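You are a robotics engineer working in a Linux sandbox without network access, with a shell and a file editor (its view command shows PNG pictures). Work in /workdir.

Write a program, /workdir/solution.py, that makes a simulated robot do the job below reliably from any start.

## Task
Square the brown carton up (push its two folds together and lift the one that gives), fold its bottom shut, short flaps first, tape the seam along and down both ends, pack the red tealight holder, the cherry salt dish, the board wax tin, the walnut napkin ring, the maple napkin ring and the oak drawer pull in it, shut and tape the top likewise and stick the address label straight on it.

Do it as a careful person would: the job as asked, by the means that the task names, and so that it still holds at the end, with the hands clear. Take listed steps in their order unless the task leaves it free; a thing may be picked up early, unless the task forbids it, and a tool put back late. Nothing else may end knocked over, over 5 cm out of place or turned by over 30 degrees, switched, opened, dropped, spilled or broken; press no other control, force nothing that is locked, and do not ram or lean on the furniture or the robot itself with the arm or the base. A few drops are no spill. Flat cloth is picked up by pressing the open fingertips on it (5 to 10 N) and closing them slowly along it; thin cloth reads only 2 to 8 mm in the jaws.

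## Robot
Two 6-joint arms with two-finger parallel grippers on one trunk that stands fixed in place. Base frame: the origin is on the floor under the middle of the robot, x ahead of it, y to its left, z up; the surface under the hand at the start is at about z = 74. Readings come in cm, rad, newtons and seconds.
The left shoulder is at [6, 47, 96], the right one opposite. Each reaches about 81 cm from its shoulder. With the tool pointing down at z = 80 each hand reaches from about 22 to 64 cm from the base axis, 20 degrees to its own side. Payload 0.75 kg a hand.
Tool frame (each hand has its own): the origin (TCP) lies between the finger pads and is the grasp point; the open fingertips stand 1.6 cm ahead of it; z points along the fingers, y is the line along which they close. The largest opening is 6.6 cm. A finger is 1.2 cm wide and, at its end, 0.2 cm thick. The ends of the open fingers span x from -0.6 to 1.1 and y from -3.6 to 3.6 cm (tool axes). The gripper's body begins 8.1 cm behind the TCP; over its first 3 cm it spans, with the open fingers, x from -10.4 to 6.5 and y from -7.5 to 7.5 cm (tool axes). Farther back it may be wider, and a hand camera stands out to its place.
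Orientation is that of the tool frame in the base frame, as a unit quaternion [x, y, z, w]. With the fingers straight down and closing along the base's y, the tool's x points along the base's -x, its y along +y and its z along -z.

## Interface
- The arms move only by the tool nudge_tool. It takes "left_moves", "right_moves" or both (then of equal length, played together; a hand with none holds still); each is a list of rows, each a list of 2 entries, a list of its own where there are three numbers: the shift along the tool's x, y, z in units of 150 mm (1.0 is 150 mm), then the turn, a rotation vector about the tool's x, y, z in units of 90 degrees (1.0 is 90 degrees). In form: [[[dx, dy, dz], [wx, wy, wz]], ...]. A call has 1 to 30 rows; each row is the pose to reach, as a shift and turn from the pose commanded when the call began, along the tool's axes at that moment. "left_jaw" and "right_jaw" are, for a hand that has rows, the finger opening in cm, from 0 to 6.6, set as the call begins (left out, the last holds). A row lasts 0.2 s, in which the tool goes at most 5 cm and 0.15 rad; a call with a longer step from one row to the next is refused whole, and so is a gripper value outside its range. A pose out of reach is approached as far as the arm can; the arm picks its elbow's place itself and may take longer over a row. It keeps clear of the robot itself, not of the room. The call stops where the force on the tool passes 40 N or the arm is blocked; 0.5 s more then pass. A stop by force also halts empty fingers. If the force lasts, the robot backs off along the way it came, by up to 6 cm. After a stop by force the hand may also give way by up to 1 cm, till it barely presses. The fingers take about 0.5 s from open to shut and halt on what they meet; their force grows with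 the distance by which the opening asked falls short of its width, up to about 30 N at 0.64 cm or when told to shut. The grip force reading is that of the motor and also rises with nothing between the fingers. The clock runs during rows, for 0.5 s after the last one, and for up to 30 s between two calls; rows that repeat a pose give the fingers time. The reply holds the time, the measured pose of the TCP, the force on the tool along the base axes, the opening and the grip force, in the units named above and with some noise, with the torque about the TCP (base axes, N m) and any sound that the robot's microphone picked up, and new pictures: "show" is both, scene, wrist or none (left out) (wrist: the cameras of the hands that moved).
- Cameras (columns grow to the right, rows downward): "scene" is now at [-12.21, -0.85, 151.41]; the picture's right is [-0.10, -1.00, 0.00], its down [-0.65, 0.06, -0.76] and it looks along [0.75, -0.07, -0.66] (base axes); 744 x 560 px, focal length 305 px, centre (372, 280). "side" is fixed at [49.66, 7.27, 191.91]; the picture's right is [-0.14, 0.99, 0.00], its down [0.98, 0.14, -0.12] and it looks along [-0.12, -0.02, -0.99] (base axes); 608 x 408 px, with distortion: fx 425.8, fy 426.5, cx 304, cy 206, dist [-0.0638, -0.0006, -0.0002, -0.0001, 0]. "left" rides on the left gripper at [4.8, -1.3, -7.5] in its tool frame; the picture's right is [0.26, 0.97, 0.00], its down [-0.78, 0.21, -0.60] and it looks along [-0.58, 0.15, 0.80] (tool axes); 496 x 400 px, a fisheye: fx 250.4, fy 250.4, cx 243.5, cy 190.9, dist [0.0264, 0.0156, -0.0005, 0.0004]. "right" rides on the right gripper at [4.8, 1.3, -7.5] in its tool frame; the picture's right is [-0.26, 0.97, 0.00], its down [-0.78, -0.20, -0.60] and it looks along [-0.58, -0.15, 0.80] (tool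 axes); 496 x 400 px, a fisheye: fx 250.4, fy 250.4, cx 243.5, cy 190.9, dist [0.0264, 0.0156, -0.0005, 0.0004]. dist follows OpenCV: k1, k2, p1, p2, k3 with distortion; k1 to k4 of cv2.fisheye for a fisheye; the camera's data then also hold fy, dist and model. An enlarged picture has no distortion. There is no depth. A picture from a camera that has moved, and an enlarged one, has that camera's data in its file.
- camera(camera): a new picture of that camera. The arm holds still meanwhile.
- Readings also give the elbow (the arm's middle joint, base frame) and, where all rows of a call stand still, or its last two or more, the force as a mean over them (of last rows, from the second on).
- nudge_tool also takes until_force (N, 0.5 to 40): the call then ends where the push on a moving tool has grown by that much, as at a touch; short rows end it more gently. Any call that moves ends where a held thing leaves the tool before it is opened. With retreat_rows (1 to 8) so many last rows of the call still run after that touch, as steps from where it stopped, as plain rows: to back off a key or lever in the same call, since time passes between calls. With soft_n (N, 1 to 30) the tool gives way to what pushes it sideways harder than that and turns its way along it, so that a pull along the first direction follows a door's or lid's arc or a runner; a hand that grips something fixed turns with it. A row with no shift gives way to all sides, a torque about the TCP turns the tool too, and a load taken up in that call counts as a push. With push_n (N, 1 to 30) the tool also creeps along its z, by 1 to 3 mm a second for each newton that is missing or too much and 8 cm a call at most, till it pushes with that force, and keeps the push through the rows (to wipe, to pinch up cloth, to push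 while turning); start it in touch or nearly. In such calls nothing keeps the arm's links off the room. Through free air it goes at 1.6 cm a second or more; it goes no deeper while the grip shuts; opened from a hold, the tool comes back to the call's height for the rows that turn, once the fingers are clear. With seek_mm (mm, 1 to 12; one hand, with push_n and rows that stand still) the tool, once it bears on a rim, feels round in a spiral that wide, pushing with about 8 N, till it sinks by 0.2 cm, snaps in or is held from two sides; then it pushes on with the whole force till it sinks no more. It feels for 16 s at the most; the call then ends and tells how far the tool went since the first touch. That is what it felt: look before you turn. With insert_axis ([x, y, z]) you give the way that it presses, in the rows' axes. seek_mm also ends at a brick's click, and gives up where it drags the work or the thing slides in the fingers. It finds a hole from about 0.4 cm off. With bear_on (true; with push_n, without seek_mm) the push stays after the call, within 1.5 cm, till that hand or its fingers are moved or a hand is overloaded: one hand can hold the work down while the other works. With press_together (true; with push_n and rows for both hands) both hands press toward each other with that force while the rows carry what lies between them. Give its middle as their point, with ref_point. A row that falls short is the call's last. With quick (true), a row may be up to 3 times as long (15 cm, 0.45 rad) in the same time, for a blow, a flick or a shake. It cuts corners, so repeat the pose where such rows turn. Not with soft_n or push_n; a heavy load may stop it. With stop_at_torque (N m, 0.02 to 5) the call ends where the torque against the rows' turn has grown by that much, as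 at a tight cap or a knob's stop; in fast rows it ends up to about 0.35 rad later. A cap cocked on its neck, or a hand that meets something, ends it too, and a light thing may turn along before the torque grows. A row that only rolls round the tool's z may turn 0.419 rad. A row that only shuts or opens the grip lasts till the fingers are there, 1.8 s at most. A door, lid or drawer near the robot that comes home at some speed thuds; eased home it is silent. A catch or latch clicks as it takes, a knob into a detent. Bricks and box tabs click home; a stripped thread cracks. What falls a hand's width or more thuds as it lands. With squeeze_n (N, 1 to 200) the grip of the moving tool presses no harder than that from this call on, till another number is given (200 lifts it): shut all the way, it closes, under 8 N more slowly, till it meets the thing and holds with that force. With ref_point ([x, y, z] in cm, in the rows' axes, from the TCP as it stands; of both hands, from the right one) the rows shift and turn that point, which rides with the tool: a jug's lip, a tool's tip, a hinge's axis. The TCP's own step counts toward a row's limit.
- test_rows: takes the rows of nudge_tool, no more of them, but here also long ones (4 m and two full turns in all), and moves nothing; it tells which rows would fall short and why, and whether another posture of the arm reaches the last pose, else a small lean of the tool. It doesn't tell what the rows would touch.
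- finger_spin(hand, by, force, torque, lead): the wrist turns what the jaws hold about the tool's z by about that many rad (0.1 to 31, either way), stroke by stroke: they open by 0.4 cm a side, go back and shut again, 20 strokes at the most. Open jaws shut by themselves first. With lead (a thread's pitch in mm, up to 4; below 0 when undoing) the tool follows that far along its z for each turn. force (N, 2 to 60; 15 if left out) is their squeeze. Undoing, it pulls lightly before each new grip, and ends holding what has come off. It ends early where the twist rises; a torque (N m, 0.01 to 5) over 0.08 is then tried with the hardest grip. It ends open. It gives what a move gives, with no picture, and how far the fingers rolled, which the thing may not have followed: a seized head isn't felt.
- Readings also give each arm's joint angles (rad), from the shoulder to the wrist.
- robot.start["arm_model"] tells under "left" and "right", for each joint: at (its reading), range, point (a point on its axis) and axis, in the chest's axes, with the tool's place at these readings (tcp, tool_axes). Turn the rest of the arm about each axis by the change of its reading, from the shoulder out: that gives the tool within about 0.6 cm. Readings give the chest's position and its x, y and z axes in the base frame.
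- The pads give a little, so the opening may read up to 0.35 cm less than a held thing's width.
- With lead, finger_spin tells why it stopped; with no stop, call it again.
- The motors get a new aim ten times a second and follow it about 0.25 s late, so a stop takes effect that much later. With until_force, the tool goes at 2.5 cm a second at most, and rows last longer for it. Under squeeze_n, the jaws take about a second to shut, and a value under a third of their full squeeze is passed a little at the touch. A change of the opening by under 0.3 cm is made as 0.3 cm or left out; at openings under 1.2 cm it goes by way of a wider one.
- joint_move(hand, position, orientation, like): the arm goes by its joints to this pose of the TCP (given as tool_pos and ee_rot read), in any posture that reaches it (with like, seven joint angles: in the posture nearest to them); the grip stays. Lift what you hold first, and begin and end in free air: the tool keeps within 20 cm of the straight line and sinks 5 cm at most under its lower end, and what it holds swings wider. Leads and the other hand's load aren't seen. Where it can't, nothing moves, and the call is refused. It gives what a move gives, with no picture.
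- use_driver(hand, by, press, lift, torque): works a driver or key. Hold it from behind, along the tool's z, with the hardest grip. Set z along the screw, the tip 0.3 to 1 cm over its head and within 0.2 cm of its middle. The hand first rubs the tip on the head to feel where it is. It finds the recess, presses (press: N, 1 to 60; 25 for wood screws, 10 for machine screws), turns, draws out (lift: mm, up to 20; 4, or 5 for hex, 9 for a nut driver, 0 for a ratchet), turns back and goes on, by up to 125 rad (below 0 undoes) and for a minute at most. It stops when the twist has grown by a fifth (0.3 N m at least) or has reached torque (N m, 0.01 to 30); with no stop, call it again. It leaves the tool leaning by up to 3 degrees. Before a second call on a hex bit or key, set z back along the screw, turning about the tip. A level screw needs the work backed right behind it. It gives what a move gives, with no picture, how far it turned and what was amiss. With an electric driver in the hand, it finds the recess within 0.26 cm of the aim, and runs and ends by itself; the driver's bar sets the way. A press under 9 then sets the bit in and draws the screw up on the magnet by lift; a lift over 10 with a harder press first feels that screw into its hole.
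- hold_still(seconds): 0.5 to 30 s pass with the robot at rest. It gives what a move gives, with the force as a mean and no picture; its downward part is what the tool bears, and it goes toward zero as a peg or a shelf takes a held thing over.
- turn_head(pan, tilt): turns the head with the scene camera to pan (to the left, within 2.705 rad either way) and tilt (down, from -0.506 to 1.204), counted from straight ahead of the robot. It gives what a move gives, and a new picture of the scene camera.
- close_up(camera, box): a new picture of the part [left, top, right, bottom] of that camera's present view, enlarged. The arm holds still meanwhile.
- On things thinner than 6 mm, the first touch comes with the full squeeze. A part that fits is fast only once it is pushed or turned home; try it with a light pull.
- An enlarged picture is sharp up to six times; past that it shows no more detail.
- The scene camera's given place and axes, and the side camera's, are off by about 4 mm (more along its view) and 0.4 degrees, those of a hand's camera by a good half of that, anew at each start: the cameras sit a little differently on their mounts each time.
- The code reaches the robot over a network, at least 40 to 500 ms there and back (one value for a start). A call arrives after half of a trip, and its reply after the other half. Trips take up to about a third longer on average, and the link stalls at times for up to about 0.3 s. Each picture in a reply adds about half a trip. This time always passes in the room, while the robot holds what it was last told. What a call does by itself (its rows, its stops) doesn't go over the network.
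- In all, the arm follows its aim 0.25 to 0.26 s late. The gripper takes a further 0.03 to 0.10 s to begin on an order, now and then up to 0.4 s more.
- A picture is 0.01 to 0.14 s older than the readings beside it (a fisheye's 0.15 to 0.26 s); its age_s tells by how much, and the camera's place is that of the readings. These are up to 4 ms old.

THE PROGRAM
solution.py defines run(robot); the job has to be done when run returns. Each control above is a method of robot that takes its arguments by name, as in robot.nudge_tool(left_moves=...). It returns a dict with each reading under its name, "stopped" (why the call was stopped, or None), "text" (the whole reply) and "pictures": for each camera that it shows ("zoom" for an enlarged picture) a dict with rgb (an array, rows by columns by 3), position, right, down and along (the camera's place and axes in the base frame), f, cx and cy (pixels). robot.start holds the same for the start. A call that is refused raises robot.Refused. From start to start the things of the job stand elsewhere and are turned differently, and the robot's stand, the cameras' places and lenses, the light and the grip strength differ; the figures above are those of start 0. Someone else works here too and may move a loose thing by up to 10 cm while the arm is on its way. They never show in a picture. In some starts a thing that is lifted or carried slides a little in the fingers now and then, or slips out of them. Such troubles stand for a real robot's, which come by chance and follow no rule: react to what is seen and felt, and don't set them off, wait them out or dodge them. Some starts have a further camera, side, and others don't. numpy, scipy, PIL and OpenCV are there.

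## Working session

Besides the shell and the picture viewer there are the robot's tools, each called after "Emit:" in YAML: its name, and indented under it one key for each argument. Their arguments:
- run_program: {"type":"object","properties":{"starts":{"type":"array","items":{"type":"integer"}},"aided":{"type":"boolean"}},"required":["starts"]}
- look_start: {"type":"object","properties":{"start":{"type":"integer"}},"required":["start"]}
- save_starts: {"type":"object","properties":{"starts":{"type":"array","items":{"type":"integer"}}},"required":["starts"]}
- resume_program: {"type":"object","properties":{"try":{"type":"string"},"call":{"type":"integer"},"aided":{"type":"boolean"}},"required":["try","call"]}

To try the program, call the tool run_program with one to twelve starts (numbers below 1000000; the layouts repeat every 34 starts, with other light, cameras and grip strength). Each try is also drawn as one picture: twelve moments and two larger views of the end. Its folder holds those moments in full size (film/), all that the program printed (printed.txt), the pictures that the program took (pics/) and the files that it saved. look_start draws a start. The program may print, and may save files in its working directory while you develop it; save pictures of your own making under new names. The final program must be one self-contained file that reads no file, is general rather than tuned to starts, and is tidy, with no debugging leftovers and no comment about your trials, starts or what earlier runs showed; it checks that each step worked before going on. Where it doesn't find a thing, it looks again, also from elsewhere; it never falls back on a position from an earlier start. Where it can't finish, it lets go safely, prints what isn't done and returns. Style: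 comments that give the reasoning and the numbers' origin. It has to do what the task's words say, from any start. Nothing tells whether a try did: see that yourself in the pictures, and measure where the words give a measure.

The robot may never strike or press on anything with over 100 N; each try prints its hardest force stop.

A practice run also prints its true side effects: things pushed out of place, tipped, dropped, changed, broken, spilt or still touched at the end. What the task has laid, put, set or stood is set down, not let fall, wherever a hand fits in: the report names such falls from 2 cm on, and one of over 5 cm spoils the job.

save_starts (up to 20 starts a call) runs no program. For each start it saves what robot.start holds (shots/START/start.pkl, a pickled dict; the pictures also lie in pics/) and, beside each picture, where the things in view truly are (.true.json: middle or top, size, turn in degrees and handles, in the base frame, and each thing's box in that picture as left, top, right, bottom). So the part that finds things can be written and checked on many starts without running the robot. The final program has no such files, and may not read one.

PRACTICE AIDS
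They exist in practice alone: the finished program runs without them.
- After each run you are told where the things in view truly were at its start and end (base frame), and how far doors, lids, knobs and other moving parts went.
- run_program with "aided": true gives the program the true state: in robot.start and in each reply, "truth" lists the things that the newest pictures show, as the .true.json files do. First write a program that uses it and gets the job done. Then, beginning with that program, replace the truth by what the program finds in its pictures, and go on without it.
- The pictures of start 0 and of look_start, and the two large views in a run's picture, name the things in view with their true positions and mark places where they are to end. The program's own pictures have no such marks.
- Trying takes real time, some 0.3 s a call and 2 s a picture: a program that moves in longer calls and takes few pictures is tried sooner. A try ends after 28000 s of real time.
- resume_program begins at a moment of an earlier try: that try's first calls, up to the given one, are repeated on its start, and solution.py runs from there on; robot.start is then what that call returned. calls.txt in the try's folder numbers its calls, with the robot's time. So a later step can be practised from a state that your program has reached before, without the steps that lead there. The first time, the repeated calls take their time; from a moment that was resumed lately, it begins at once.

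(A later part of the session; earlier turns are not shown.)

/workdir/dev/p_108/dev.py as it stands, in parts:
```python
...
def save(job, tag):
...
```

```bash
cd /workdir/dev/p; cat d_bench.py; cat dev.py; cat x2.py; cat x7.py
```

```text
# ---------------------------------------------------------------------------------------------
# The bench: what stands where, and how the arms and the camera really sit
# ---------------------------------------------------------------------------------------------

def hand_points(opening):
    """Points on the outside of a gripper, in its tool frame."""
    points = [(x, side * (opening / 2 + y), z) for side in (1, -1)
              for z, xs, y in ((1.6, (-0.2, 0.9), 0.15), (-1.4, (-1.3, 1.5), 1.5),
                               (-3.2, (-2.1, 2.1), 2.4), (-5, (-2.9, 2.9), 2.8)) for x in xs]
    for xs, ys, zs in (((-3, 3), np.linspace(-7.6, 7.6, 7), (-7.5, -10)),       # the fingers' rail
                       ((4.3, 6.3), (-2.3, 0, 2.3), (-7.3, -9.5)),              # the hand camera
                       ((-6, -9, -11.5), (-2.3, 2.3), (-8.3, -12.5)),           # a block opposite it
                       ((-3.5, 0, 3.5), (-3.5, 0, 3.5), (-14, -17, -20))):      # the wrist
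        points += itertools.product(xs, ys, zs)
    return np.array(points, float)


def swept(poses, opening):
    """The same points for a hand in some poses."""
    return np.concatenate([pose[0] + hand_points(opening) @ pose[1].T for pose in poses])


def read_pose(reading, arm):
    return (vec(*reading[arm.name + '_tool_pos']),
            Rotation.from_quat(reading[arm.name + '_ee_rot']).as_matrix())


def park(arm):
    """Where a hand waits, out of the camera's view of the table."""
    return vec(25, 44 * arm.side, 104), DOWN


class Bench:
    """Knows the table's things and keeps the calibration."""

    # Fingertip x, y (toward the hand's own side) and z, the wrist's lean along x and along that y,
    # and the hand's yaw. Chosen so that the camera sees both tips and each joint's error shows.
    SHOWS = [(24, 37, 88, 15, -20, 20), (33, 29, 87, 25, 25, 0), (42, 38, 87, 30, 25, 0),
             (45, 38, 87, -15, 15, 60), (30, 23, 87, -5, 35, 20), (24, 28, 102, -10, 20, 40),
             (25, 23, 102, 15, 5, 60), (29, 9, 96, 25, 25, 20), (45, 4, 88, -5, 0, 0),
             (27, 1, 88, 15, 35, 10), (29, -14, 88, 15, 30, 10), (27, -10, 102, 15, 30, -10)]
    # How large the errors are expected to be, after the robot's description: see Arm.calibrate
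    # and View.remount for their order.
    ARM_ERRORS = np.r_[rad([1, 0.7, 0.7, 3, 3, 3]), 0.8, 0.8, 0.4, rad([0.3, 0.3])]
    ERRORS = np.r_[ARM_ERRORS, ARM_ERRORS, 0.4, 0.4, 0.6, rad([0.4, 0.4, 0.4])]

    def __init__(self, body):
        self.body = body
        self.errors = np.zeros(28)  # in units of ERRORS
        self.shots, self.touches = [], []
        self.whole = None
        self.goods = make_goods()  # those that are still to be packed
        self.board, self.gun, self.label = make_board(), make_gun(), make_label()
        self.carton, self.surveyed = None, False
        self.front = self.back = None  # x of the table's front edge and of the standing card

    # ----- looking -----

    def prepare(self):
        self.anchor()
        self.whole = self.body.call('turn_head', pan=0, tilt=0.8)['pictures']['scene']
        self.calibrate()
        self.survey()

    def close_up(self, camera, size, pixels, spare):
        low, high = pixels.min(axis=0), pixels.max(axis=0)
        part = size * np.clip(np.max((high - low + 2 * spare) / size), 1 / 6, 0.99)
        corner = np.clip((low + high - part) / 2, 0, size - 1 - part)
        box = [int(v) for v in np.r_[corner, corner + part]]
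        return self.body.call('close_up', camera=camera, box=box)['pictures']['zoom']

    def view(self, points, margin=0):
        """A close-up by the scene camera that shows the points with a margin in cm."""
        points = np.reshape(points, (-1, 3))
        mount = (self.errors * self.ERRORS)[22:]
        whole = View(self.whole, mount)
        spare = margin * whole.scale(points.mean(axis=0))
        return View(self.close_up('scene', whole.size, whole.project(points), spare), mount)

    def hand_view(self, arm, points, margin=0):
        """Likewise by a hand's camera, a fisheye: its pixels grow with the angle from its axis."""
        start, (p, R) = self.body.start, self.body.pose(arm)
        whole = View(start['pictures'][arm.name]).carried(read_pose(start, arm), (p, R))
        local = (np.reshape(points, (-1, 3)) - whole.position) @ whole.axes.T
        aside = np.linalg.norm(local[:, :2], axis=1, keepdims=True)
        pixels = whole.centre + whole.f * np.arctan2(aside, local[:, 2:]) * local[:, :2] / aside
        spare = margin * whole.f / np.linalg.norm(local.mean(axis=0))
        picture = self.close_up(arm.name, whole.size, pixels, spare)
        return View(picture).carried(read_pose(self.body.reading, arm), (p, R))

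    def edges(self, points, margin=0):
        return Edges(self.view(points, margin))

    def retire(self, *arms):
        self.body.move(**{arm.name: self.body.arc(arm, park(arm)) for arm in arms or self.body.arms},
                       step=4.8, twist=0.14)

    def anchor(self):
        self.retire()
        for arm in self.body.arms:
            self.body.anchor(arm)

    def let_go(self, arm):
        """What a hand still carries is set down before the fingers open."""
        body = self.body
        if arm.jaw == 0 and body.opening(arm) > 0.15:
            if arm.load:
                with suppress(Halted):
                    body.shift(arm, (TABLE + 2 - arm.aim[0][2]) * Z, step=1, until_force=12)
            body.jaws(arm, min(body.opening(arm) + 2.5, 6.6))
        arm.load, arm.push_at = [], TIP

    def draw_back(self):
        """After a failed step: each hand lets go, backs off along its fingers, rises and is parked."""
        for arm in self.body.arms:
            self.let_go(arm)
            p, R = arm.aim[:2]
            p = p - 3 * R[:, 2]
            if p[2] < 98:
                with suppress(Halted):
                    self.body.go(arm, [(p, R), (vec(*p[:2], 98), R)], step=1.5)
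        self.anchor()

    def regain(self):
        """Makes ready for another attempt at a step."""
        self.draw_back()
        if self.surveyed:
            self.see_carton(reach=4, others=self.carton.variants(), arm=self.body.left)

    def looks(self, points, reach, arm=None):
        """Pictures and how far to search them: near the points, then as far off as someone may
        have moved a thing. With a free hand, then also with that hand aside and by its camera.
        """
        for reach in (reach, 12.0):
            yield self.edges(points, reach), reach
        if arm:
            self.retire(arm)
            yield self.edges(points, 26), 26.0
            middle = np.reshape(points, (-1, 3)).mean(axis=0)
            outward = unit(level(middle - arm.shoulder))
            pose = level(middle) - 16 * outward + 100 * Z, frame_zx(-Z, -outward)
            self.body.go(arm, self.body.arc(arm, pose), step=4.8, twist=0.14, hold=2,
                         **{arm.name + '_jaw': 6.6})
            edges = Edges(self.hand_view(arm, points, 12))
            self.retire(arm)
            yield edges, 12.0

    def spot(self, thing):
        """Finds a thing again. The hand on its side of the table has to be free."""
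        arm = self.body.left if thing.place[1] > 0 else self.body.right
        for edges, reach in self.looks(thing.points(), 3.0, arm):
            place, merit = self.search(thing, edges, reach)
            log('  spot', thing.name, reach, place.round(1), f'{merit:.2f}')
            if merit > thing.enough:
                thing.place = place
                return
        raise Trouble(f"the {thing.name} can't be seen")

    def search(self, thing, edges, reach):
        """Its best place near the last one, and the merit there."""
        if thing in self.goods and self.surveyed:
            # The other wares, the carton and the table's front could all pass for a wooden ware.
            others = [other.points() for other in self.goods if other is not thing]
            front = block((10, -30, TABLE), (self.front + 1, 80, TABLE))
            edges.leave_out([*others, *self.carton.panels(), front])
        return thing.find(edges, thing.place, (reach, reach))

    def spot_ware(self, ware):
        """Likewise for a ware, which stands lower if it is no longer on the board."""
        def on_board():
            return self.board.distance(placed(NONE, *ware.place)) <= 0

        self.spot(ware)
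        if on_board() != (ware.foot > 0):
            self.spot(self.board)
            ware.foot = BOARD * on_board()
            self.spot(ware)

    def spot_fallen(self, ware):
        """A ware that has slipped out may have bounced a good way, and may have turned over."""
        for edges, reach in self.looks(ware.points(), 18.0, self.body.left):
            found = [(*self.search(ware.resting(tilt), edges, reach), tilt) for tilt in ware.tilts]
            place, merit, tilt = max(found, key=lambda lead: lead[1])
            log('  fallen', ware.name, reach, place.round(1), tilt, f1([f[1] * 10 for f in found]), [Dev.seen.get(ware.name, {}).get(k) for k in ('centre', 'tilt')])
            ware.resting(tilt)
            if merit > 0.3:  # wood shows faintly on the bare table
                ware.place, ware.enough = place, min(0.4, 0.8 * merit)
                return
        raise Trouble(f"the {ware.name} can't be found again")

    def see_carton(self, shape=(), reach=2.0, others=(), arm=None, hidden=0.0):
        """Finds the carton again, or one of some other guesses, and fits the named state entries.

        Hidden is the share of its edges that can't be expected to show.
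        """
        for edges, reach in self.looks(self.carton.panels(), reach, arm):
            turns = range(-8, 9, 4) if reach < 12 else range(-45, 46, 5)
            found = [guess.located(edges, (reach, reach), turns) for guess in (self.carton, *others)]
            if shape:
                found = [guess.refined(edges, [0, 1, 2, *shape], [0.4, 0.4, 1] + [4] * len(shape))
                         for guess in found]
            carton = max(found, key=lambda guess: guess.fit)
            log_seen(carton)
            enough = 0.36 if carton.flaps.max() > 45 else 0.46  # open flaps show best
            if carton.fit + hidden > enough:
                self.carton = carton
                return edges
        raise Trouble("the carton isn't where or how it should be")

    def survey(self):
        """Finds everything on the table; the hands are out of the way."""
        edges = self.edges([(21, 0, TABLE), (78, 0, TABLE), (45, -66, TABLE), (45, 60, TABLE)])
        self.front, self.back = self.table_front(edges), self.card_front(edges.view)
        for thing, near, reach in ((self.board, (50, 30), (22, 28)), (self.gun, (48, -25), (20, 25)),
                                   (self.label, (52, -45), (22, 22))):
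            thing.place = thing.find(edges, vec(*near), reach)[0]
            self.spot(thing)
        edges = self.edges(self.board.at(self.board.spots), 6)
        for ware in self.goods:
            ware.place, merit = ware.find(edges, self.board.place[:2], (16, 16))
            if merit < 0.5:
                self.spot_ware(ware)
        edges = self.edges(block((22, -36, TABLE), (66, 36, TABLE)))
        self.carton = Carton([44, 0, 0] + FLAT).located(edges, (16, 22), range(-180, 180, 3))
        self.see_carton(arm=self.body.left)
        self.surveyed = True

    @staticmethod
    def table_front(edges):
        """The farthest long edge across the view; the deck hides the table nearer than x = 22."""
        shifts = np.arange(22, 34, 0.25)[:, None] * X
        scores = np.max([edges.sweep(line(vec(-lean, -40, TABLE), vec(lean, 40, TABLE)), shifts, 1)
                         for lean in np.arange(-2, 2.1, 0.25)], axis=0)
        return np.max(shifts[scores > 0.7, 0], initial=22.0)

    @staticmethod
    def card_front(view):
        """The nearest wide patch of white behind the carton: the foot of the instruction card."""
        xs, ys = np.arange(50, 76.0), np.arange(-30, 21.0)
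        tints = sample(view.tints(), view.project(np.stack(np.meshgrid(xs, ys, TABLE), -1)[:, :, 0]))
        white = (np.linalg.norm(tints[..., :2] - WHITE[:2], axis=-1) < 0.12) & (tints[..., 2] > -0.15)
        return np.min(xs[ndimage.binary_opening(white, np.ones((9, 2))).any(axis=0)], initial=76.0)

    def room(self, points, without=()):
        """The least distance from points (last but one axis) to what is not to be touched."""
        things = [self.board, self.gun, self.label] + self.goods
        gaps = [thing.distance(points) for thing in things if thing not in without]
        gaps.append(np.maximum(points[..., 0] - DECK_FRONT, points[..., 2] - DECK_TOP) - 1)
        card = self.back + 0.4 * (points[..., 2] - TABLE)  # it leans back, behind the carton
        gaps.append(card - points[..., 0] + 99 * (np.abs(points[..., 1] + 4) > 29))
        gaps.append(points[..., 1] - self.label.place[1] + 15)  # a wall may stand right of the feeder
        return np.min(gaps, axis=(0, -1))

    # ----- calibrating -----

    def calibrate(self):
        """Shows the camera each open hand in twelve poses and fits the errors to what it saw."""
        body, self.shots = self.body, []
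        for arm in body.arms:
            for x, y, z, ahead, aside, yaw in self.SHOWS:
                R = frame_zy(leaning((X, ahead), (arm.side * Y, aside)), heading(90 + arm.side * yaw))
                pose = tip_at(vec(x, arm.side * y, z), R)
                body.go(arm, body.arc(arm, pose), step=4.8, twist=0.14, hold=1,
                        **{arm.name + '_jaw': 6.6})
                view = self.view(pose[0], 8)
                self.shots.append(FingerShot(view, arm, *body.joints(arm)))
            self.retire(arm)
        for shot in self.shots:
            shot.search(2.8)  # the tips lie up to 2.5 cm from where they are read
        for noise in (15, 5):
            self.adjust(noise)
        for reach, noise in ((12, 3), (6, 1.5), (3, 1)):
            for shot in self.shots:
                shot.snap(reach)
            self.adjust(noise)
        for arm in body.arms:
            misses = np.concatenate([shot.misses() for shot in self.shots if shot.arm is arm])
            if np.sum(np.abs(misses) < 1) < 200:  # of some 800 outline points
                raise Trouble(f'the {arm.name} fingers could not be made out')
        for shot in self.shots:
            shot.forget_picture()

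    def adjust(self, noise=1.0):
        """Least squares over the finger outlines, the touches of the table and the priors."""
        def apply(errors):
            errors = errors * self.ERRORS
            self.body.left.calibrate(errors[:11])
            self.body.right.calibrate(errors[11:22])
            for shot in self.shots:
                shot.view.remount(errors[22:])

        def residuals(errors):
            apply(errors)
            misses = np.concatenate([shot.misses() for shot in self.shots]) / noise
            # Stray marks count little, and about nine neighbouring marks make one measurement.
            misses = np.sign(misses) * np.sqrt(2 * np.log1p(misses ** 2 / 2)) / 3
            heights = [lowest(*arm.true_pose(q)) + fine[2] - TABLE for arm, q, fine in self.touches]
            return np.r_[misses, np.divide(heights, 0.06), errors]

        self.errors = least_squares(residuals, self.errors, max_nfev=25, ftol=1e-4).x
        apply(self.errors)
        for arm in self.body.arms:
            arm.aim = arm.true_pose(arm.q) + arm.aim[2:]


def lowest(p, R):
    """Height of the shut fingertips' lowest corner."""
    return (p + block((-0.16, -0.14, 1.6), (0.84, 0.14, 1.6)) @ R.T)[:, 2].min()


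# ================================ development only ================================
import pickle, glob, time, os
from PIL import Image
np.set_printoptions(precision=2, suppress=True, linewidth=200)
def log(*a):
    with open('log.txt', 'a') as f: print(*a, file=f)
class Dev:
    shots = [(-12.6, -5.4)]; n = 0; seen = {}; truth = {}; body = None
_call = Body.call
def call(self, control, **k):
    Dev.body = self
    r = _call(self, control, **k); Dev.n += 1
    self.heard = getattr(self, 'heard', []) + [w.strip() for l in r['text'].splitlines() if l.startswith('heard') for w in l[6:].split(',')]
    if r.get('truth'): Dev.truth = {t['name']: t for t in r['truth']}; Dev.seen.update(Dev.truth)
    if r.get('stopped'): log(f'  [{Dev.n}] stopped:', r['stopped'][:160])
    for l in r['text'].splitlines():
        if 'out of reach' in l: log(f'  [{Dev.n}]', l[:200])
    if r.get('pictures'):
        with open('pics.pkl', 'ab') as f:
            pickle.dump(dict(n=Dev.n, reading={k: v for k, v in self.reading.items() if k not in ('pictures', 'text', 'truth', 'arm_model')}, truth=dict(Dev.seen), now=list(Dev.truth)), f)
    return r
Body.call = call
Body.tip = lambda self, arm: self.pose(arm)[0] + self.pose(arm)[1] @ TIP
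def st(tag='', hands='lr', tr=None):
    b = Dev.body; f = lambda v: ','.join(f'{x:.1f}' for x in v); o = f'[{Dev.n}] {tag}'
    for arm in b.arms:
        if arm.name[0] in hands: o += f' | {arm.name[0]} tip={f(b.tip(arm))} e={f(b.lag(arm))} F={",".join("%.0f" % x for x in b.reading[arm.name + "_force"])} w={b.opening(arm)}'
    log(o + (' | ' + trs(tr) if tr else ''))
def trs(keys='all'):
    o = []
    for n, t in Dev.truth.items():
        if n == 'brown carton': o.insert(0, f'C {t["centre"]} yaw {t["yaw"]:.0f} tilt {t["tilt"]}')
        elif 'now' in t: o.append(''.join(w[0] for w in n[13:].replace(" flap", "").replace("bottom", "B").replace("top", "T").split()) + f'={t["now"]:.0f}')
    return ' '.join(sorted(x for x in o if keys == 'all' or x[0] == 'C' or x[:2] in keys.split()))
def save(job, tag):
    st0 = job.body.start; job.body.start = {k: v for k, v in st0.items() if k != 'arm_model'}
    rb = job.body.robot; rd = job.body.reading; job.body.robot = None; job.body.reading = {k: v for k, v in rd.items() if k not in ('pictures', 'arm_model')}
    def flat(o, memo={}): return o
    import copyreg, io
    class P(pickle.Pickler):
        def reducer_override(s, o):
            if type(o).__name__ in CLASSES and not isinstance(o, type): return (eval, (f"__import__('types').SimpleNamespace(cls_='{type(o).__name__}')",), o.__dict__)
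            return NotImplemented
    with open(f'ck_{tag}.pkl', 'wb') as f: P(f).dump((job, Dev.n, Dev.seen))
    job.body.robot = rb; job.body.reading = rd; log(f'== {tag} at call {Dev.n}')
CLASSES = ('Body', 'Arm', 'Bench', 'Carton', 'Thing', 'Ware', 'FingerShot', 'View')
def revive(o, memo):
    if id(o) in memo: return memo[id(o)]
    if hasattr(o, 'cls_'):
        n = memo[id(o)] = object.__new__(globals()[o.cls_]); n.__dict__.update({k: revive(v, memo) for k, v in o.__dict__.items() if k != 'cls_'}); return n
    if type(o) in (list, tuple): return type(o)(revive(v, memo) for v in o)
    if type(o) is dict: return {k: revive(v, memo) for k, v in o.items()}
    return o
def restore(robot, run, tag):
    """run: glob of run folders; the checkpoint whose truth is nearest to robot.start's is taken"""
    now = {t['name']: t for t in robot.start.get('truth') or []}; best = []
    for f in sorted(glob.glob(f'/workdir/runs/{run}*/ck_{tag}.pkl')):
        raw, n, seen = pickle.load(open(f, 'rb')); rd = raw.body.reading
        d = sum(np.abs(np.subtract(t['centre'], seen[k]['centre'])).sum() for k, t in now.items() if k in seen and 'centre' in t)
        d += sum(np.abs(np.subtract(rd[k], robot.start[k])).sum() for k in ('left_tool_pos', 'right_tool_pos') if k in robot.start)
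        best.append((round(d, 1), -len(best), f, raw, n, seen))
    d, _, f, raw, Dev.n, Dev.seen = min(best, key=lambda b: b[:2]); log('restored', f, d)
    Dev.start = int(f.split('start')[-1].split('/')[0].split('_')[0])
    job = revive(raw, {}); job.body.robot = robot; Dev.body = job.body
    return job
_plan = Body.plan
def plan(self, ways, *a):
    rows = _plan(self, ways, *a); Dev.rows = [{arm.name: r[arm] for arm in r} for r in rows]; return rows
Body.plan = plan
_move = Body.move
def move(self, *a, **k):
    try: _move(self, *a, **k)
    finally:
        with open('moves.pkl', 'ab') as f:
            pickle.dump(dict(n=Dev.n, rows=getattr(Dev, 'rows', None), hold=k.get('hold', 0), tag=getattr(Dev, 'tag', ''), zero={a.name: a.errors for a in self.arms}, load={a.name: a.load for a in self.arms},
                             reading={k: v for k, v in self.reading.items() if k not in ('pictures', 'text', 'truth', 'arm_model')}), f)
Body.move = move
def ctruth():
    t = Dev.seen['brown carton']; return vec(*t['centre'][:2], t['yaw'])
def log_seen(c):
    t = Dev.seen.get('brown carton', {}); log(f'  [{Dev.n}] seen', c.state[:4].round(1), c.state[4:8].round(), f'fit {c.fit:.2f}', trs())
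def log_fold(job, tag):
    l, r = job.corners(); t = Dev.seen['brown carton']
    log(f'  [{Dev.n}] {tag}: h {l[2]-74:.2f},{r[2]-74:.2f} span {np.linalg.norm(r-l):.2f}', f"lw {Dev.seen['brown carton left wall']['now']:.0f}/{t['tilt']:.0f} yaw {t['yaw']:.0f}")

def cpose():
    """true carton: tube middle, e, n (standing only)"""
    c = Dev.seen['brown carton']; a = rad(c['yaw']); u = vec(np.cos(a), np.sin(a), 0); e = u if u[0] > 0 else -u
    b = Dev.truth.get('brown carton back wall')
    if b is not None and 'brown carton' in Dev.truth: m = (vec(*c['centre']) + vec(*b['centre'])) / 2
    else: m = vec(*c['centre']) + 8.17 * left_of(u) * (1 if c['centre'][2] > 83 else -1)
    return m, e, left_of(e)
def cstr():
    m, e, n = cpose(); return f'C {m[0]:.1f},{m[1]:.1f},{m[2]-74:.1f} y{azimuth(e):.0f} t{Dev.seen["brown carton"]["tilt"]:.0f} w{Dev.seen["brown carton left wall"]["now"]:.0f}'
def fstr(end=None):
    if end is None: end = 'bottom' if Dev.seen['brown carton']['centre'][2] > 83 else 'top'
    return end[0] + ' ' + ' '.join(f'{w[0]}{Dev.truth.get(f"brown carton {w} {end} flap", {}).get("now", np.nan):.0f}' for w in ('left', 'right', 'front', 'back'))
def f1(v): return ','.join(f'{x:.1f}' for x in v)
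def log_hand(step, tag, *arms):
    b = step.body
    log(f'  [{Dev.n}] {tag}:', *[f'{a.name[0]} lag {f1(b.lag(a))} w {b.opening(a)} |' for a in arms], cstr())
def log_flaps(step, tag):
    b = step.body; log(f'  [{Dev.n}] {tag}:', fstr(), '| lag', *[f1(b.lag(a)) for a in b.arms], cstr())
def log_gun(step, tag):
    b = step.body; g = Dev.seen['red tape gun']; C = vec(*g['centre']); H = vec(*g['handles'][0]); u = unit(C - H)
    p, R = b.pose(b.right); w = unit(np.cross(u, R[:, 1])); a = turn(w, 10.25) @ u; r = C + 14 * a + 5.1 * np.cross(w, a)
    m, e, n = cpose(); top = m + 5.2 * Z; d = r - top; v = p + R @ b.right.push_at - top
    log(f'  [{Dev.n}] {tag}: roller {d@e:.1f},{d@n:.1f},{d[2]:.1f} rigid {v@e:.1f},{v@n:.1f},{v[2]:.1f} p{deg(np.arctan2(-a[2], a@e)):.0f} lean {deg(np.arcsin(a@n)):.0f} lag {f1(b.lag(b.right))} w {b.opening(b.right)} M {np.dot(b.reading["right_moment"], n):.2f} H {f1(R.T @ (H - p))}', ','.join(b.heard), fstr()[-7:], cstr()[:-7])
def log_goods(step):
    m, e, n = cpose()
    log('    ', *[f"{k.split()[-2][:4]}({d@e:.1f},{d@n:.1f},{t['foot_top_z'][0]-74:.1f})t{t['tilt']:.0f}" for k in Packing.SLOTS if k in Dev.seen for t in [Dev.seen[k]] for d in [vec(*t['centre']) - m] if np.linalg.norm(d) < 13], cstr())
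def log_label(step, tag):
    t = Dev.seen['address label']; m, e, n = cpose(); d = vec(*t['centre']) - m - 5.2 * Z; b = step.body
    log(f'  [{Dev.n}] {tag}: label {d@e:.1f},{d@n:.1f},{d[2]:.1f} yaw {wrap(t["yaw"]-azimuth(e)-90,180):.0f} tilt {t["tilt"]} z {t["foot_top_z"]} lag {f1(b.lag(b.right))} w {b.opening(b.right)}', cstr())
def log_seen(c):
    log(f'  [{Dev.n}] seen', f1(c.state[:4]), c.state[4:8].round().astype(int), f'fit {c.fit:.2f} |', cstr(), fstr())
NAMES = 'seen square stand tape1 over shunt spread p1 p2 p3 p4 p5 pack tape2 home label'.split()
def log_trouble(t):
    import traceback
    log('RETRY', f'[{Dev.n}]', t, [f.name for f in traceback.extract_tb(t.__traceback__)][1:6]); st('x'); log(cstr(), fstr())
def drive(robot, first=None, last='label', run='*', tries=4):
    """runs the steps from `first` (restored from the checkpoint before it) to `last`"""
    import traceback
    globals()['ATTEMPTS'] = tries
    try:
        i = NAMES.index(first or 'seen')
        bench = restore(robot, run, NAMES[i - 1]) if i else Bench(Body(robot)); Dev.body = bench.body
        job = Job(bench); names = [n for n in NAMES if n not in NAMES[7:13 - len(bench.goods)]]
        todo = [(n, s) for n, s in zip(names, job.steps) if i <= NAMES.index(n) <= NAMES.index(last)]
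        def wrapped(name, f):
            def g():
                Dev.tag = name; f(); save(bench, name)
                if name == 'seen': open('places.txt', 'w').write(repr(dict(front=float(bench.front), back=float(bench.back), **{t.name: [round(float(v), 2) for v in t.place] for t in [bench.gun, bench.board, bench.label] + bench.goods})))
            return g
        job.steps = [(what, wrapped(n, f)) for n, (what, f) in todo]; job.run()
        return bench
    except Exception: log('CRASH', traceback.format_exc())

def log_shot(step, tag, arm, points, margin):
    log_view(step, tag, step.bench.view(points, margin) if arm is None else step.bench.hand_view(arm, points, margin))
def log_view(step, tag, v):
    with open('views.pkl', 'ab') as f:
        pickle.dump(dict(n=Dev.n, tag=tag, step=Dev.tag, rgb=v.rgb.astype(np.uint8), position=v.position, right=v.axes[0], down=v.axes[1], along=v.axes[2], f=v.f, cx=v.centre[0], cy=v.centre[1], truth=dict(Dev.seen),
                         carton=(step.carton.state, step.carton.height), places={t.name: t.place for t in step.bench.goods + [step.bench.gun, step.bench.label]}, poses=[step.body.pose(a) for a in step.body.arms]), f)
def log_side(step, tag):
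    b = step.body; p, R = b.pose(b.right); pt = p + R @ b.right.push_at
    if 'side' in b.start['pictures']:
        w = View(b.start['pictures']['side']); log_view(step, 'side ' + tag, View(step.bench.close_up('side', w.size, w.project(pt[None]), 10 * w.scale(pt))))
    log_shot(step, 'scene ' + tag, None, pt + 3 * Z, 10)
def _safe(f):
    def g(*a, **k):
        try: return f(*a, **k)
        except Exception as x: log('  logfail', f.__name__, repr(x)); return ''
    return g
for _n in [n for n in globals() if n.startswith('log_') or n in ('cstr', 'fstr', 'st')]: globals()[_n] = _safe(globals()[_n])
def run(robot): drive(robot)
def drops(bench, t):
    body, right, gun = bench.body, bench.body.right, bench.gun; Dev.tag = 'drops'
    rng = np.random.default_rng(int(abs(gun.place[0]) * 1000))
    for k in range(4):
        try:
            c = bench.carton
            t.make_ready(); t.grip_gun(t.HELD); t.lift_gun()
            way = [right.aim, t.near_seam(17, -16, 1, 70), t.near_seam(17, -4, 4, 87), t.near_seam(17, 0, 3, 88), t.near_seam(14.1, 0, -5, 94), t.near_seam(13.1, 0, -5, 105)]
            u = rng.uniform(0, 4.99); i = int(u); a, b = way[i], way[i + 1]
            mid = lambda s: (a[0] + (b[0] - a[0]) * s, a[1] @ spin(spin_of(a[1].T @ b[1]) * s))
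            body.go(right, way[1:i + 1] + [mid(u - i)], step=2.5, twist=0.06)
            log('DROP', round(u, 2))
            with suppress(Halted): body.go(right, mid(min(u - i + 0.15, 1)), step=1.5, twist=0.06, hold=3, right_jaw=3.2)
            body.jaws(right, 0)
            t.return_gun()
            for _ in range(2):
                if t.fell_at is not None or np.abs(gun.place - t.home)[:2].max() > 2:
                    try: bench.draw_back(); t.slide_home(); break
                    except Trouble as x: log_trouble(x)
            if t.fell_at is not None: log('LOST', Dev.n); break
            bench.see_carton(reach=4); log('BACK', Dev.n, cstr())
        except Trouble as x:
            log_trouble(x); break
_init = Taping.__init__
def init(self, bench): _init(self, bench); Dev.taping = self
Taping.__init__ = init
def run(robot):
    bench = drive(robot, last='tape1', tries=3)
    try: drops(bench, Dev.taping); bench.draw_back()
    except Exception:
        import traceback; log('CRASH', traceback.format_exc())
```

```bash
cd /workdir/runs; ls | tail -14; d=$(ls -d 108*120); ls $d; wc $d/calls.txt; sed -n 1,5p $d/calls.txt | cut -c1-300; cat $d/printed.txt; ls $d/pics | wc -l
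```

```text
106_start40
107_start40
108_start112
108_start113
108_start114
108_start115
108_start116
108_start117
108_start118
108_start119
108_start120
108_start121
108_start122
108_start123
calls.txt
film
film.png
pics
printed.txt
solution.py
  477  1908 10710 108_start120/calls.txt
1 2.9 s nudge_tool
2 4.0 s joint_move
3 5.1 s joint_move
4 6.7 s turn_head
5 9.5 s nudge_tool
Trouble with shutting and taping its top: tape is missing on the seam and the near end.
Trouble with shutting and taping its top: a hand fell short of its way.
Trouble with shutting and taping its top: the right wrist would flip near [36.  5. 89.].
Trouble with shutting and taping its top: the right wrist would flip near [35.  5. 90.].
Not done: shutting and taping its top; putting the tape gun back; sticking the label on.
176
```

```bash
cd /workdir/dev/p; cat a_core.py
```

```text
"""Makes up a folding carton with two arms: square, shut, tape, pack, shut, tape, label.

Lengths are in cm, forces in N, and angles in degrees unless a name says otherwise. A pose is
(position, rotation matrix) of a TCP in the base frame. A third entry, where there is one, is the
force that the work is expected to put on the tool there.
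"""
import itertools
from contextlib import suppress
from functools import partial

import cv2
import numpy as np
from scipy import ndimage
from scipy.optimize import least_squares
from scipy.spatial import Delaunay
from scipy.spatial.transform import Rotation

X, Y, Z = np.eye(3)
NONE = np.zeros(3)
rad, deg = np.radians, np.degrees
TABLE = 74.0  # height of the work top, from the task's words; the fingertips check it by touch
DECK_FRONT, DECK_TOP = 18.0, 83.0  # the robot's own deck, on which the arms stand


class Trouble(Exception):
    """A step did not come out as it should."""


class Halted(Trouble):
    """The robot cut a move short, or would have had to."""


# ---------------------------------------------------------------------------------------------
# Geometry
# ---------------------------------------------------------------------------------------------

def vec(*values):
    return np.array(values, float)


def unit(v):
    return np.asarray(v, float) / np.linalg.norm(v)


def spin(rotation_vector):
    return Rotation.from_rotvec(rotation_vector).as_matrix()


def spin_of(R):
    return Rotation.from_matrix(R).as_rotvec()


def turn(axis, angle):
    return spin(unit(axis) * rad(angle))


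def heading(angle):
    """The level unit vector at this angle from the base's x."""
    return vec(np.cos(rad(angle)), np.sin(rad(angle)), 0)


def azimuth(v):
    return float(deg(np.arctan2(v[1], v[0])))


def level(v):
    return vec(v[0], v[1], 0)


def left_of(v):
    return vec(-v[1], v[0], 0)


def wrap(angle, period=360):
    return (angle + period / 2) % period - period / 2


def frame_zx(z, x):
    """Tool axes with the fingers along z and the tool's x as near to x as may be."""
    z = unit(z)
    x = unit(x - z * (x @ z))
    return np.column_stack([x, np.cross(z, x), z])


def frame_zy(z, y):
    return frame_zx(z, np.cross(y, z))


def leaning(*leans):
    """Direction of fingers that point down while the wrist leans by (way, angle) pairs."""
    return -unit(Z + sum(np.tan(rad(angle)) * way for way, angle in leans))


DOWN = frame_zy(-Z, Y)
TIP = vec(0, 0, 1.6)  # the fingertips in the tool frame


def tip_at(point, R, force=NONE):
    """The pose that puts the fingertips at a point."""
    return point - R @ TIP, R, force


# ---------------------------------------------------------------------------------------------
# The arms
# ---------------------------------------------------------------------------------------------

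def about_y(a):
    return np.array([[np.cos(a), 0, np.sin(a)], [0, 1, 0], [-np.sin(a), 0, np.cos(a)]])


def about_z(a):
    return np.array([[np.cos(a), -np.sin(a), 0], [np.sin(a), np.cos(a), 0], [0, 0, 1]])


class Arm:
    """Kinematics of one arm, how it gives under load, and what it was last told.

    Joint angles are in rad, without the third entry of the readings, which never moves. "Read"
    poses are those of the robot's interface, "true" ones have the calibration applied.
    """

    # Links and joint ranges as in robot.start["arm_model"]; the upper arm is cranked by BEND.
    UPPER, FORE, HAND, BEND = 30.59, 30.0, 20.0, 0.1974
    REACH = 60.0  # from the shoulder to the wrist, with the elbow still bent by 16 degrees
    LOW = vec(-3.054, -1.815, 0.035, -3.054, -1.8326, -3.054)
    HIGH = vec(3.054, 1.2217, 3.107, 3.054, 2.199, 3.054)
    # The servos of this arm type: give per N m, dead band of their friction and standing bias.
    # Friction grows by 0.55 of the give that the weight causes. The last joint's give includes
    # that of the fingers.
    GIVE = rad([0.5, 0.14, 0.14, 1.0, 0.4, 4.0])
    DEAD = rad([0.1, 0.23, 0.2, 0.18, 0.22, 0.17])
    BIAS = rad([0, 0.2, -0.14, 0, 0, -0.1])

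    def __init__(self, name, side):
        self.name, self.side = name, side
        self.shoulder = vec(6, 47 * side, 96)
        self.calibrate(np.zeros(11))
        self.load = []        # (force, point in the tool frame) of what the hand carries
        self.push_at = TIP    # where the expected force of a pose acts
        self.aim = None       # true pose aimed at, with its expected force
        self.sent = None      # read pose last commanded: the rows of the next call start from it
        self.q = None         # joint angles of the aim
        self.jaw = None       # opening last asked for
        self.slack = np.zeros(6)  # -1..1: on which side of its dead band each joint stands

    def calibrate(self, errors):
        """Takes six joint zero errors, the base's shift and the base's tilt about x and y."""
        self.errors = errors
        self.zero, self.shift = errors[:6], errors[6:9]
        self.tilt = spin(vec(errors[9], errors[10], 0))

    def chain(self, q):
        """Read TCP, tool axes, elbow, wrist and the joints' axes at these angles."""
        waist = about_z(-self.side * q[0])
        elbow = self.shoulder + waist @ about_y(q[1] + self.BEND)[:, 2] * self.UPPER
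        fore = waist @ about_y(q[1] + q[2])
        wrist = elbow + fore[:, 2] * self.FORE
        rolled = fore @ about_z(-self.side * q[3])
        R = rolled @ about_y(q[4]) @ about_z(-self.side * q[5])
        axes = [-self.side * Z, waist[:, 1], waist[:, 1], -self.side * fore[:, 2], rolled[:, 1],
                -self.side * R[:, 2]]
        return wrist + R[:, 2] * self.HAND, R, elbow, wrist, axes

    def true_pose(self, q):
        p, R = self.chain(q + self.zero)[:2]
        return self.shoulder + self.shift + self.tilt @ (p - self.shoulder), self.tilt @ R

    def postures(self, p, R):
        """The joint angles within range that give a true pose: the wrist flipped or not."""
        R = self.tilt.T @ R
        w = self.tilt.T @ (p - self.shift - self.shoulder) - R[:, 2] * self.HAND
        cosine = (w @ w - self.UPPER ** 2 - self.FORE ** 2) / (2 * self.UPPER * self.FORE)
        if abs(cosine) > 1:
            return []
        bend = np.arccos(cosine)
        lean = np.arctan2(np.hypot(w[0], w[1]), w[2]) - np.arctan2(
            self.FORE * np.sin(bend), self.UPPER + self.FORE * cosine)
        waist = np.arctan2(w[1], w[0])
        M = (about_z(waist) @ about_y(lean + bend)).T @ R
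        found = []
        for s in (1, -1):
            q = vec(-self.side * waist, lean - self.BEND, bend + self.BEND,
                    -self.side * np.arctan2(s * M[1, 2], s * M[0, 2]),
                    s * np.arccos(np.clip(M[2, 2], -1, 1)),
                    -self.side * np.arctan2(s * M[2, 1], -s * M[2, 0]))
            q = wrap(q - self.zero, 2 * np.pi)
            if np.all(q >= self.LOW) and np.all(q <= self.HIGH):
                found.append(q)
        return found

    def posture(self, p, R, like=None, bend=0):
        """Of those, the one with the wrist bent down (1) or up (-1), else the most like some angles."""
        like = self.q if like is None else like
        found = self.postures(p, R)
        if not found:
            raise Halted(f"the {self.name} hand can't reach {np.round(p)}")
        return min(found, key=lambda q: (q[4] * bend < 0, np.abs(q - like).sum()))

    def within_reach(self, pose):
        """The pose, leant toward the shoulder about its point of work if the wrist is too far out."""
        p, R = pose[:2]
        pivot = p + R @ self.push_at
        wrist, shoulder = p - R[:, 2] * self.HAND - pivot, self.shoulder + self.shift - pivot
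        # Low down, the shoulder's stop leaves less reach: the elbow has to bend to get there.
        below = np.arccos(unit(wrist - shoulder)[2]) - (self.HIGH[1] + self.BEND + self.zero[1] - 0.02)
        reach = min(self.REACH, (self.UPPER + self.FORE) * np.cos(max(below, 0)))
        a, b = np.linalg.norm(wrist), np.linalg.norm(shoulder)
        angles = np.arccos(np.clip([wrist @ shoulder / (a * b),
                                    (a * a + b * b - reach ** 2) / (2 * a * b)], -1, 1))
        if angles[0] <= angles[1]:
            return pose
        lean = turn(np.cross(wrist, shoulder), min(deg(angles[0] - angles[1]), 35))
        return (pivot + lean @ (p - pivot), lean @ R) + tuple(pose[2:])

    def ease(self, *poses):
        """Degrees from the nearest joint stop, or from a straight elbow or wrist, along poses."""
        way = []
        for pose in poses:
            found = [q for q in self.postures(*pose[:2]) if q[4] > 0]
            if not found or (way and np.abs(found[0] - way[-1]).max() > 1.5):  # a wrist would flip
                return -90
            way += found
        q = np.array(way)
        return deg(min((q - self.LOW).min(), (self.HIGH - q).min(), q[:, 2].min() - self.BEND,
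                       np.abs(q[:, 4]).min() - 0.1))

    def torques(self, q, force=NONE):
        """Joint torques in N m: from the weights (link masses in kg), and from a force."""
        p, R, elbow, wrist, axes = self.chain(q)
        hubs = [self.shoulder, self.shoulder, elbow, wrist, wrist, wrist]
        links = [(0.8, 0.3 * self.shoulder + 0.7 * elbow, 1), (0.75, (elbow + wrist) / 2, 2),
                 (0.12, wrist + 3 * R[:, 2], 4), (0.75, wrist + R @ vec(-1, 0, 10), 5)]
        weights = [(-9.81 * mass * Z, at, last) for mass, at, last in links]
        weights += [(weight, p + R @ at, 5) for weight, at in self.load]

        def total(forces):
            F, at, last = (np.array(column) for column in zip(*forces))
            moments = np.cross(at[None] - np.array(hubs)[:, None], F[None])
            borne = last[None] >= np.arange(6)[:, None]
            return np.einsum('jki,ji,jk->j', moments, np.array(axes), borne) / 100

        return total(weights), total([(force, p + R @ self.push_at, 5)])

    def command_for(self, q, force=NONE):
        """The angles to ask for, so that the soft joints come to rest at q."""
        weight, push = self.torques(q, force)
        friction = self.DEAD + 0.55 * np.abs(weight) * self.GIVE
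        return q - (weight + push) * self.GIVE - self.BIAS + self.slack * friction


class Body:
    """The robot, moved in true coordinates and with the give of its joints allowed for."""

    ROW_SHIFT, ROW_TURN, ROWS = 4.9, 0.148, 30  # just inside the limits of nudge_tool

    def __init__(self, robot):
        self.robot = robot
        self.reading = self.start = robot.start
        self.left, self.right = Arm('left', 1), Arm('right', -1)
        self.arms = (self.left, self.right)
        for arm in self.arms:
            arm.q = self.angles(arm)
            arm.aim = self.pose(arm) + (NONE,)
            arm.sent = arm.chain(arm.q)[:2]

    def call(self, control, **arguments):
        try:
            reply = getattr(self.robot, control)(**arguments)
        except self.robot.Refused as refusal:
            raise Halted(f'{control} was refused: {refusal}') from refusal
        if 'left_tool_pos' in reply:
            self.reading = reply
        return reply

    def angles(self, arm):
        return np.delete(np.array(self.reading[arm.name + '_joint angles'], float), 2)

    def joints(self, arm):
        """The angles, and what the finer reading of the position adds to them."""
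        q = self.angles(arm)
        return q, np.array(self.reading[arm.name + '_tool_pos']) - arm.chain(q)[0]

    def pose(self, arm):
        """True pose now."""
        q, fine = self.joints(arm)
        p, R = arm.true_pose(q)
        return p + fine, R

    def lag(self, arm):
        """How far the hand stands from its aim: what it touches shows in this."""
        return self.pose(arm)[0] - arm.aim[0]

    def opening(self, arm):
        return self.reading[arm.name + '_gripper_width']

    def wait(self, seconds):
        self.call('hold_still', seconds=seconds)

    def anchor(self, arm):
        """Sends the hand to its aim again by an absolute move; the rows of later calls build on it."""
        asked = arm.command_for(arm.q)
        p, R = arm.chain(asked)[:2]
        reply = self.call('joint_move', hand=arm.name, position=p.tolist(),
                          orientation=Rotation.from_matrix(R).as_quat().tolist(),
                          like=np.insert(asked, 2, 0).tolist())
        arm.sent = p, R
        if reply['stopped']:
            self.halt(reply['stopped'])

    @staticmethod
    def arc(arm, pose, bend=1):
        """A way to a pose that is even in the joints, so that it may change the wrist's bend."""
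        goal = arm.posture(*arm.within_reach(pose)[:2], bend=bend)
        return list(np.linspace(arm.q, goal, int(np.abs(goal - arm.q).max() / 0.11) + 2)[1:])

    def move(self, left=None, right=None, step=4.0, twist=0.12, hold=0, **options):
        """Takes one hand or both through poses or joint angles, by step cm and twist rad to a row."""
        ways = {arm: [way] if isinstance(way, tuple) else list(way)
                for arm, way in zip(self.arms, (left, right)) if way is not None}
        rows = self.plan(ways, step, twist)
        rows += rows[-1:] * hold
        for first in range(0, len(rows), self.ROWS):
            batch = rows[first:first + self.ROWS]
            for arm in ways:
                p0, R0 = arm.sent
                arm.jaw = options.get(arm.name + '_jaw', arm.jaw)
                options[arm.name + '_moves'] = [
                    [(R0.T @ (p - p0) / 15).tolist(), (spin_of(R0.T @ R) / (np.pi / 2)).tolist()]
                    for p, R in (row[arm][0] for row in batch)]
            reply = self.call('nudge_tool', **options)
            for arm in ways:
                arm.sent, arm.aim, arm.q, arm.slack = batch[-1][arm]
            if reply['stopped']:
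                self.halt(reply['stopped'])
            if 'out of reach' in reply['text']:
                self.halt('a hand fell short of its way')
        if any(np.abs(self.angles(arm) - arm.q).max() > 1.5 for arm in ways):
            self.halt('a wrist has flipped')

    def plan(self, ways, step, twist):
        """Rows as {arm: (read pose to ask for, aim, its angles, slack)}."""
        def between(a, b, share):
            pose = (a[0] + (b[0] - a[0]) * share, a[1] @ spin(spin_of(a[1].T @ b[1]) * share))
            return pose + tuple(f + (g - f) * share for f, g in zip(a[2:], b[2:]))

        def parts(pairs, shift, angle):
            need = [1e-6]
            for a, b in pairs:
                need += [np.linalg.norm(b[0] - a[0]) / shift,
                         np.linalg.norm(spin_of(a[1].T @ b[1])) / angle]
                # The softest way to push gives 1 cm for about 4 N.
                need += [np.linalg.norm(g - f) / 4 / shift for f, g in zip(a[2:], b[2:])]
            return int(np.ceil(max(need) - 1e-7))

        last = {arm: (arm.sent, arm.aim, arm.q, arm.slack) for arm in ways}
        before = {arm: arm.slack for arm in ways}
        rows = []
        try:
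            for index in range(max(map(len, ways.values()))):
                legs, jointed = {}, {}
                for arm, way in ways.items():
                    goal = way[min(index, len(way) - 1)]
                    if not isinstance(goal, tuple):
                        jointed[arm], goal = (last[arm][2], goal), arm.true_pose(goal)
                    legs[arm] = (last[arm][1], (goal + (NONE,))[:3])
                count = parts(legs.values(), step, twist)
                for i in range(1, count + 1):
                    new = {}
                    for arm, (a, b) in legs.items():
                        was = last[arm][2]
                        if arm in jointed:
                            q = np.average(jointed[arm], axis=0, weights=(count - i, i))
                            aim = arm.true_pose(q) + (NONE,)
                        else:
                            aim = arm.within_reach(between(a, b, i / count))
                            q = arm.posture(*aim[:2], like=was)
                        if np.abs(q - was).max() > 0.9:
                            raise Halted(f'the {arm.name} wrist would flip near {np.round(aim[0])}')
                        # A joint crosses its dead band once it has turned back by about 0.1 deg.
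                        arm.slack = np.clip(arm.slack + (q - was) / rad(0.08), -1, 1)
                        new[arm] = (arm.chain(arm.command_for(q, aim[2]))[:2], aim, q, arm.slack)
                    fine = parts([(last[arm][0], new[arm][0]) for arm in ways],
                                 self.ROW_SHIFT, self.ROW_TURN)
                    rows += [{arm: (between(last[arm][0], new[arm][0], j / fine),) + new[arm][1:]
                              for arm in ways} for j in range(1, fine + 1)]
                    last = new
        finally:
            for arm in ways:
                arm.slack = before[arm]
        return rows

    def shift(self, arm, by, **options):
        self.move(**{arm.name: (arm.aim[0] + by, arm.aim[1])}, **options)

    def go(self, arm, way, **options):
        self.move(**{arm.name: way}, **options)

    def jaws(self, arm, width, rows=4, **options):
        self.move(**{arm.name: arm.aim, arm.name + '_jaw': width}, hold=rows - 1, **options)

    def halt(self, reason):
        """After a stop the robot's aims are no longer ours: start afresh from where it stands."""
        for arm in self.arms:
            arm.q = self.angles(arm)
            arm.aim = self.pose(arm) + (NONE,)
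            arm.sent = arm.chain(arm.q)[:2]
        raise Halted(reason)
```

```bash
cd /workdir/runs/108_start120; ls film; ls pics | grep png | tail -42 | tr '\n' ' '; echo; grep -n -v nudge_tool calls.txt | sed -n '75,140p' | awk '{printf "%s %s %s; ", $1,$2,$4}'
```

```text
00_0s.png
01_32s.png
02_82s.png
03_118s.png
04_194s.png
05_277s.png
06_432s.png
07_596s.png
08_737s.png
09_864s.png
10_1075s.png
11_1225s.png
192_zoom.png 231_zoom.png 234_zoom.png 254_zoom.png 263_zoom.png 270_zoom.png 272_zoom.png 276_zoom.png 286_zoom.png 290_zoom.png 300_zoom.png 303_zoom.png 315_zoom.png 319_zoom.png 330_zoom.png 334_zoom.png 345_zoom.png 348_zoom.png 358_zoom.png 360_zoom.png 375_zoom.png 390_zoom.png 393_zoom.png 401_zoom.png 439_zoom.png 440_zoom.png 443_zoom.png 449_zoom.png 450_zoom.png 452_zoom.png 467_zoom.png 470_zoom.png 478_zoom.png 494_zoom.png 495_zoom.png 497_zoom.png 509_zoom.png 510_zoom.png 512_zoom.png 524_zoom.png 526_zoom.png 534_zoom.png 
340:340 849.2 close_up; 347:347 869.4 close_up; 381:381 965.6 joint_move; 382:382 966.7 joint_move; 383:383 967.0 close_up; 384:384 967.7 close_up; 387:387 976.2 close_up; 391:391 986.4 joint_move; 392:392 987.4 joint_move; 393:393 987.8 close_up; 394:394 989.0 close_up; 396:396 990.7 close_up; 403:403 1019.3 hold_still; 410:410 1044.3 close_up; 413:413 1053.5 close_up; 420:420 1074.9 close_up; 434:434 1118.1 joint_move; 435:435 1119.2 joint_move; 436:436 1119.6 close_up; 437:437 1120.8 close_up; 439:439 1122.6 close_up; 448:448 1158.9 joint_move; 449:449 1160.0 joint_move; 450:450 1160.4 close_up; 451:451 1161.6 close_up; 453:453 1163.3 close_up; 462:462 1199.3 joint_move; 463:463 1200.3 joint_move; 464:464 1200.7 close_up; 466:466 1203.7 close_up; 474:474 1221.5 close_up; 476:476 1223.9 joint_move; 477:477 1225.0 joint_move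; 
```

```bash
cd /workdir/runs/108_start120; cat > /workdir/dev/sheet.py <<'E'
import sys
from PIL import Image, ImageDraw
cols=int(sys.argv[1]); W=int(sys.argv[2]); fs=sys.argv[3:]
ims=[Image.open(f).convert('RGB') for f in fs]
ims=[i.resize((W,int(i.height*W/i.width))) for i in ims]
H=max(i.height for i in ims); rows=-(-len(ims)//cols)
S=Image.new('RGB',(cols*W,rows*H))
for k,(i,f) in enumerate(zip(ims,fs)):
    ImageDraw.Draw(i).text((4,4),f.split('/')[-1],fill=(255,0,0)); S.paste(i,((k%cols)*W,(k//cols)*H))
S.save('/tmp/m.png')
E
python3 /workdir/dev/sheet.py 3 620 pics/390_zoom.png pics/393_zoom.png pics/401_zoom.png pics/439_zoom.png pics/440_zoom.png pics/443_zoom.png; sed -n 340,383p calls.txt | awk '{printf "%s %s; ", $1,$2}'
```

```text
340 849.2; 341 850.6; 342 853.5; 343 855.7; 344 861.0; 345 864.1; 346 869.0; 347 869.4; 348 871.9; 349 873.6; 350 875.6; 351 877.2; 352 878.9; 353 884.3; 354 886.0; 355 887.7; 356 890.8; 357 895.8; 358 898.6; 359 899.7; 360 902.7; 361 905.8; 362 908.9; 363 913.8; 364 917.6; 365 919.6; 366 922.5; 367 925.0; 368 927.1; 369 929.3; 370 931.0; 371 936.5; 372 943.4; 373 945.2; 374 946.9; 375 949.2; 376 950.7; 377 952.9; 378 955.0; 379 961.9; 380 964.5; 381 965.6; 382 966.7; 383 967.0; 
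```

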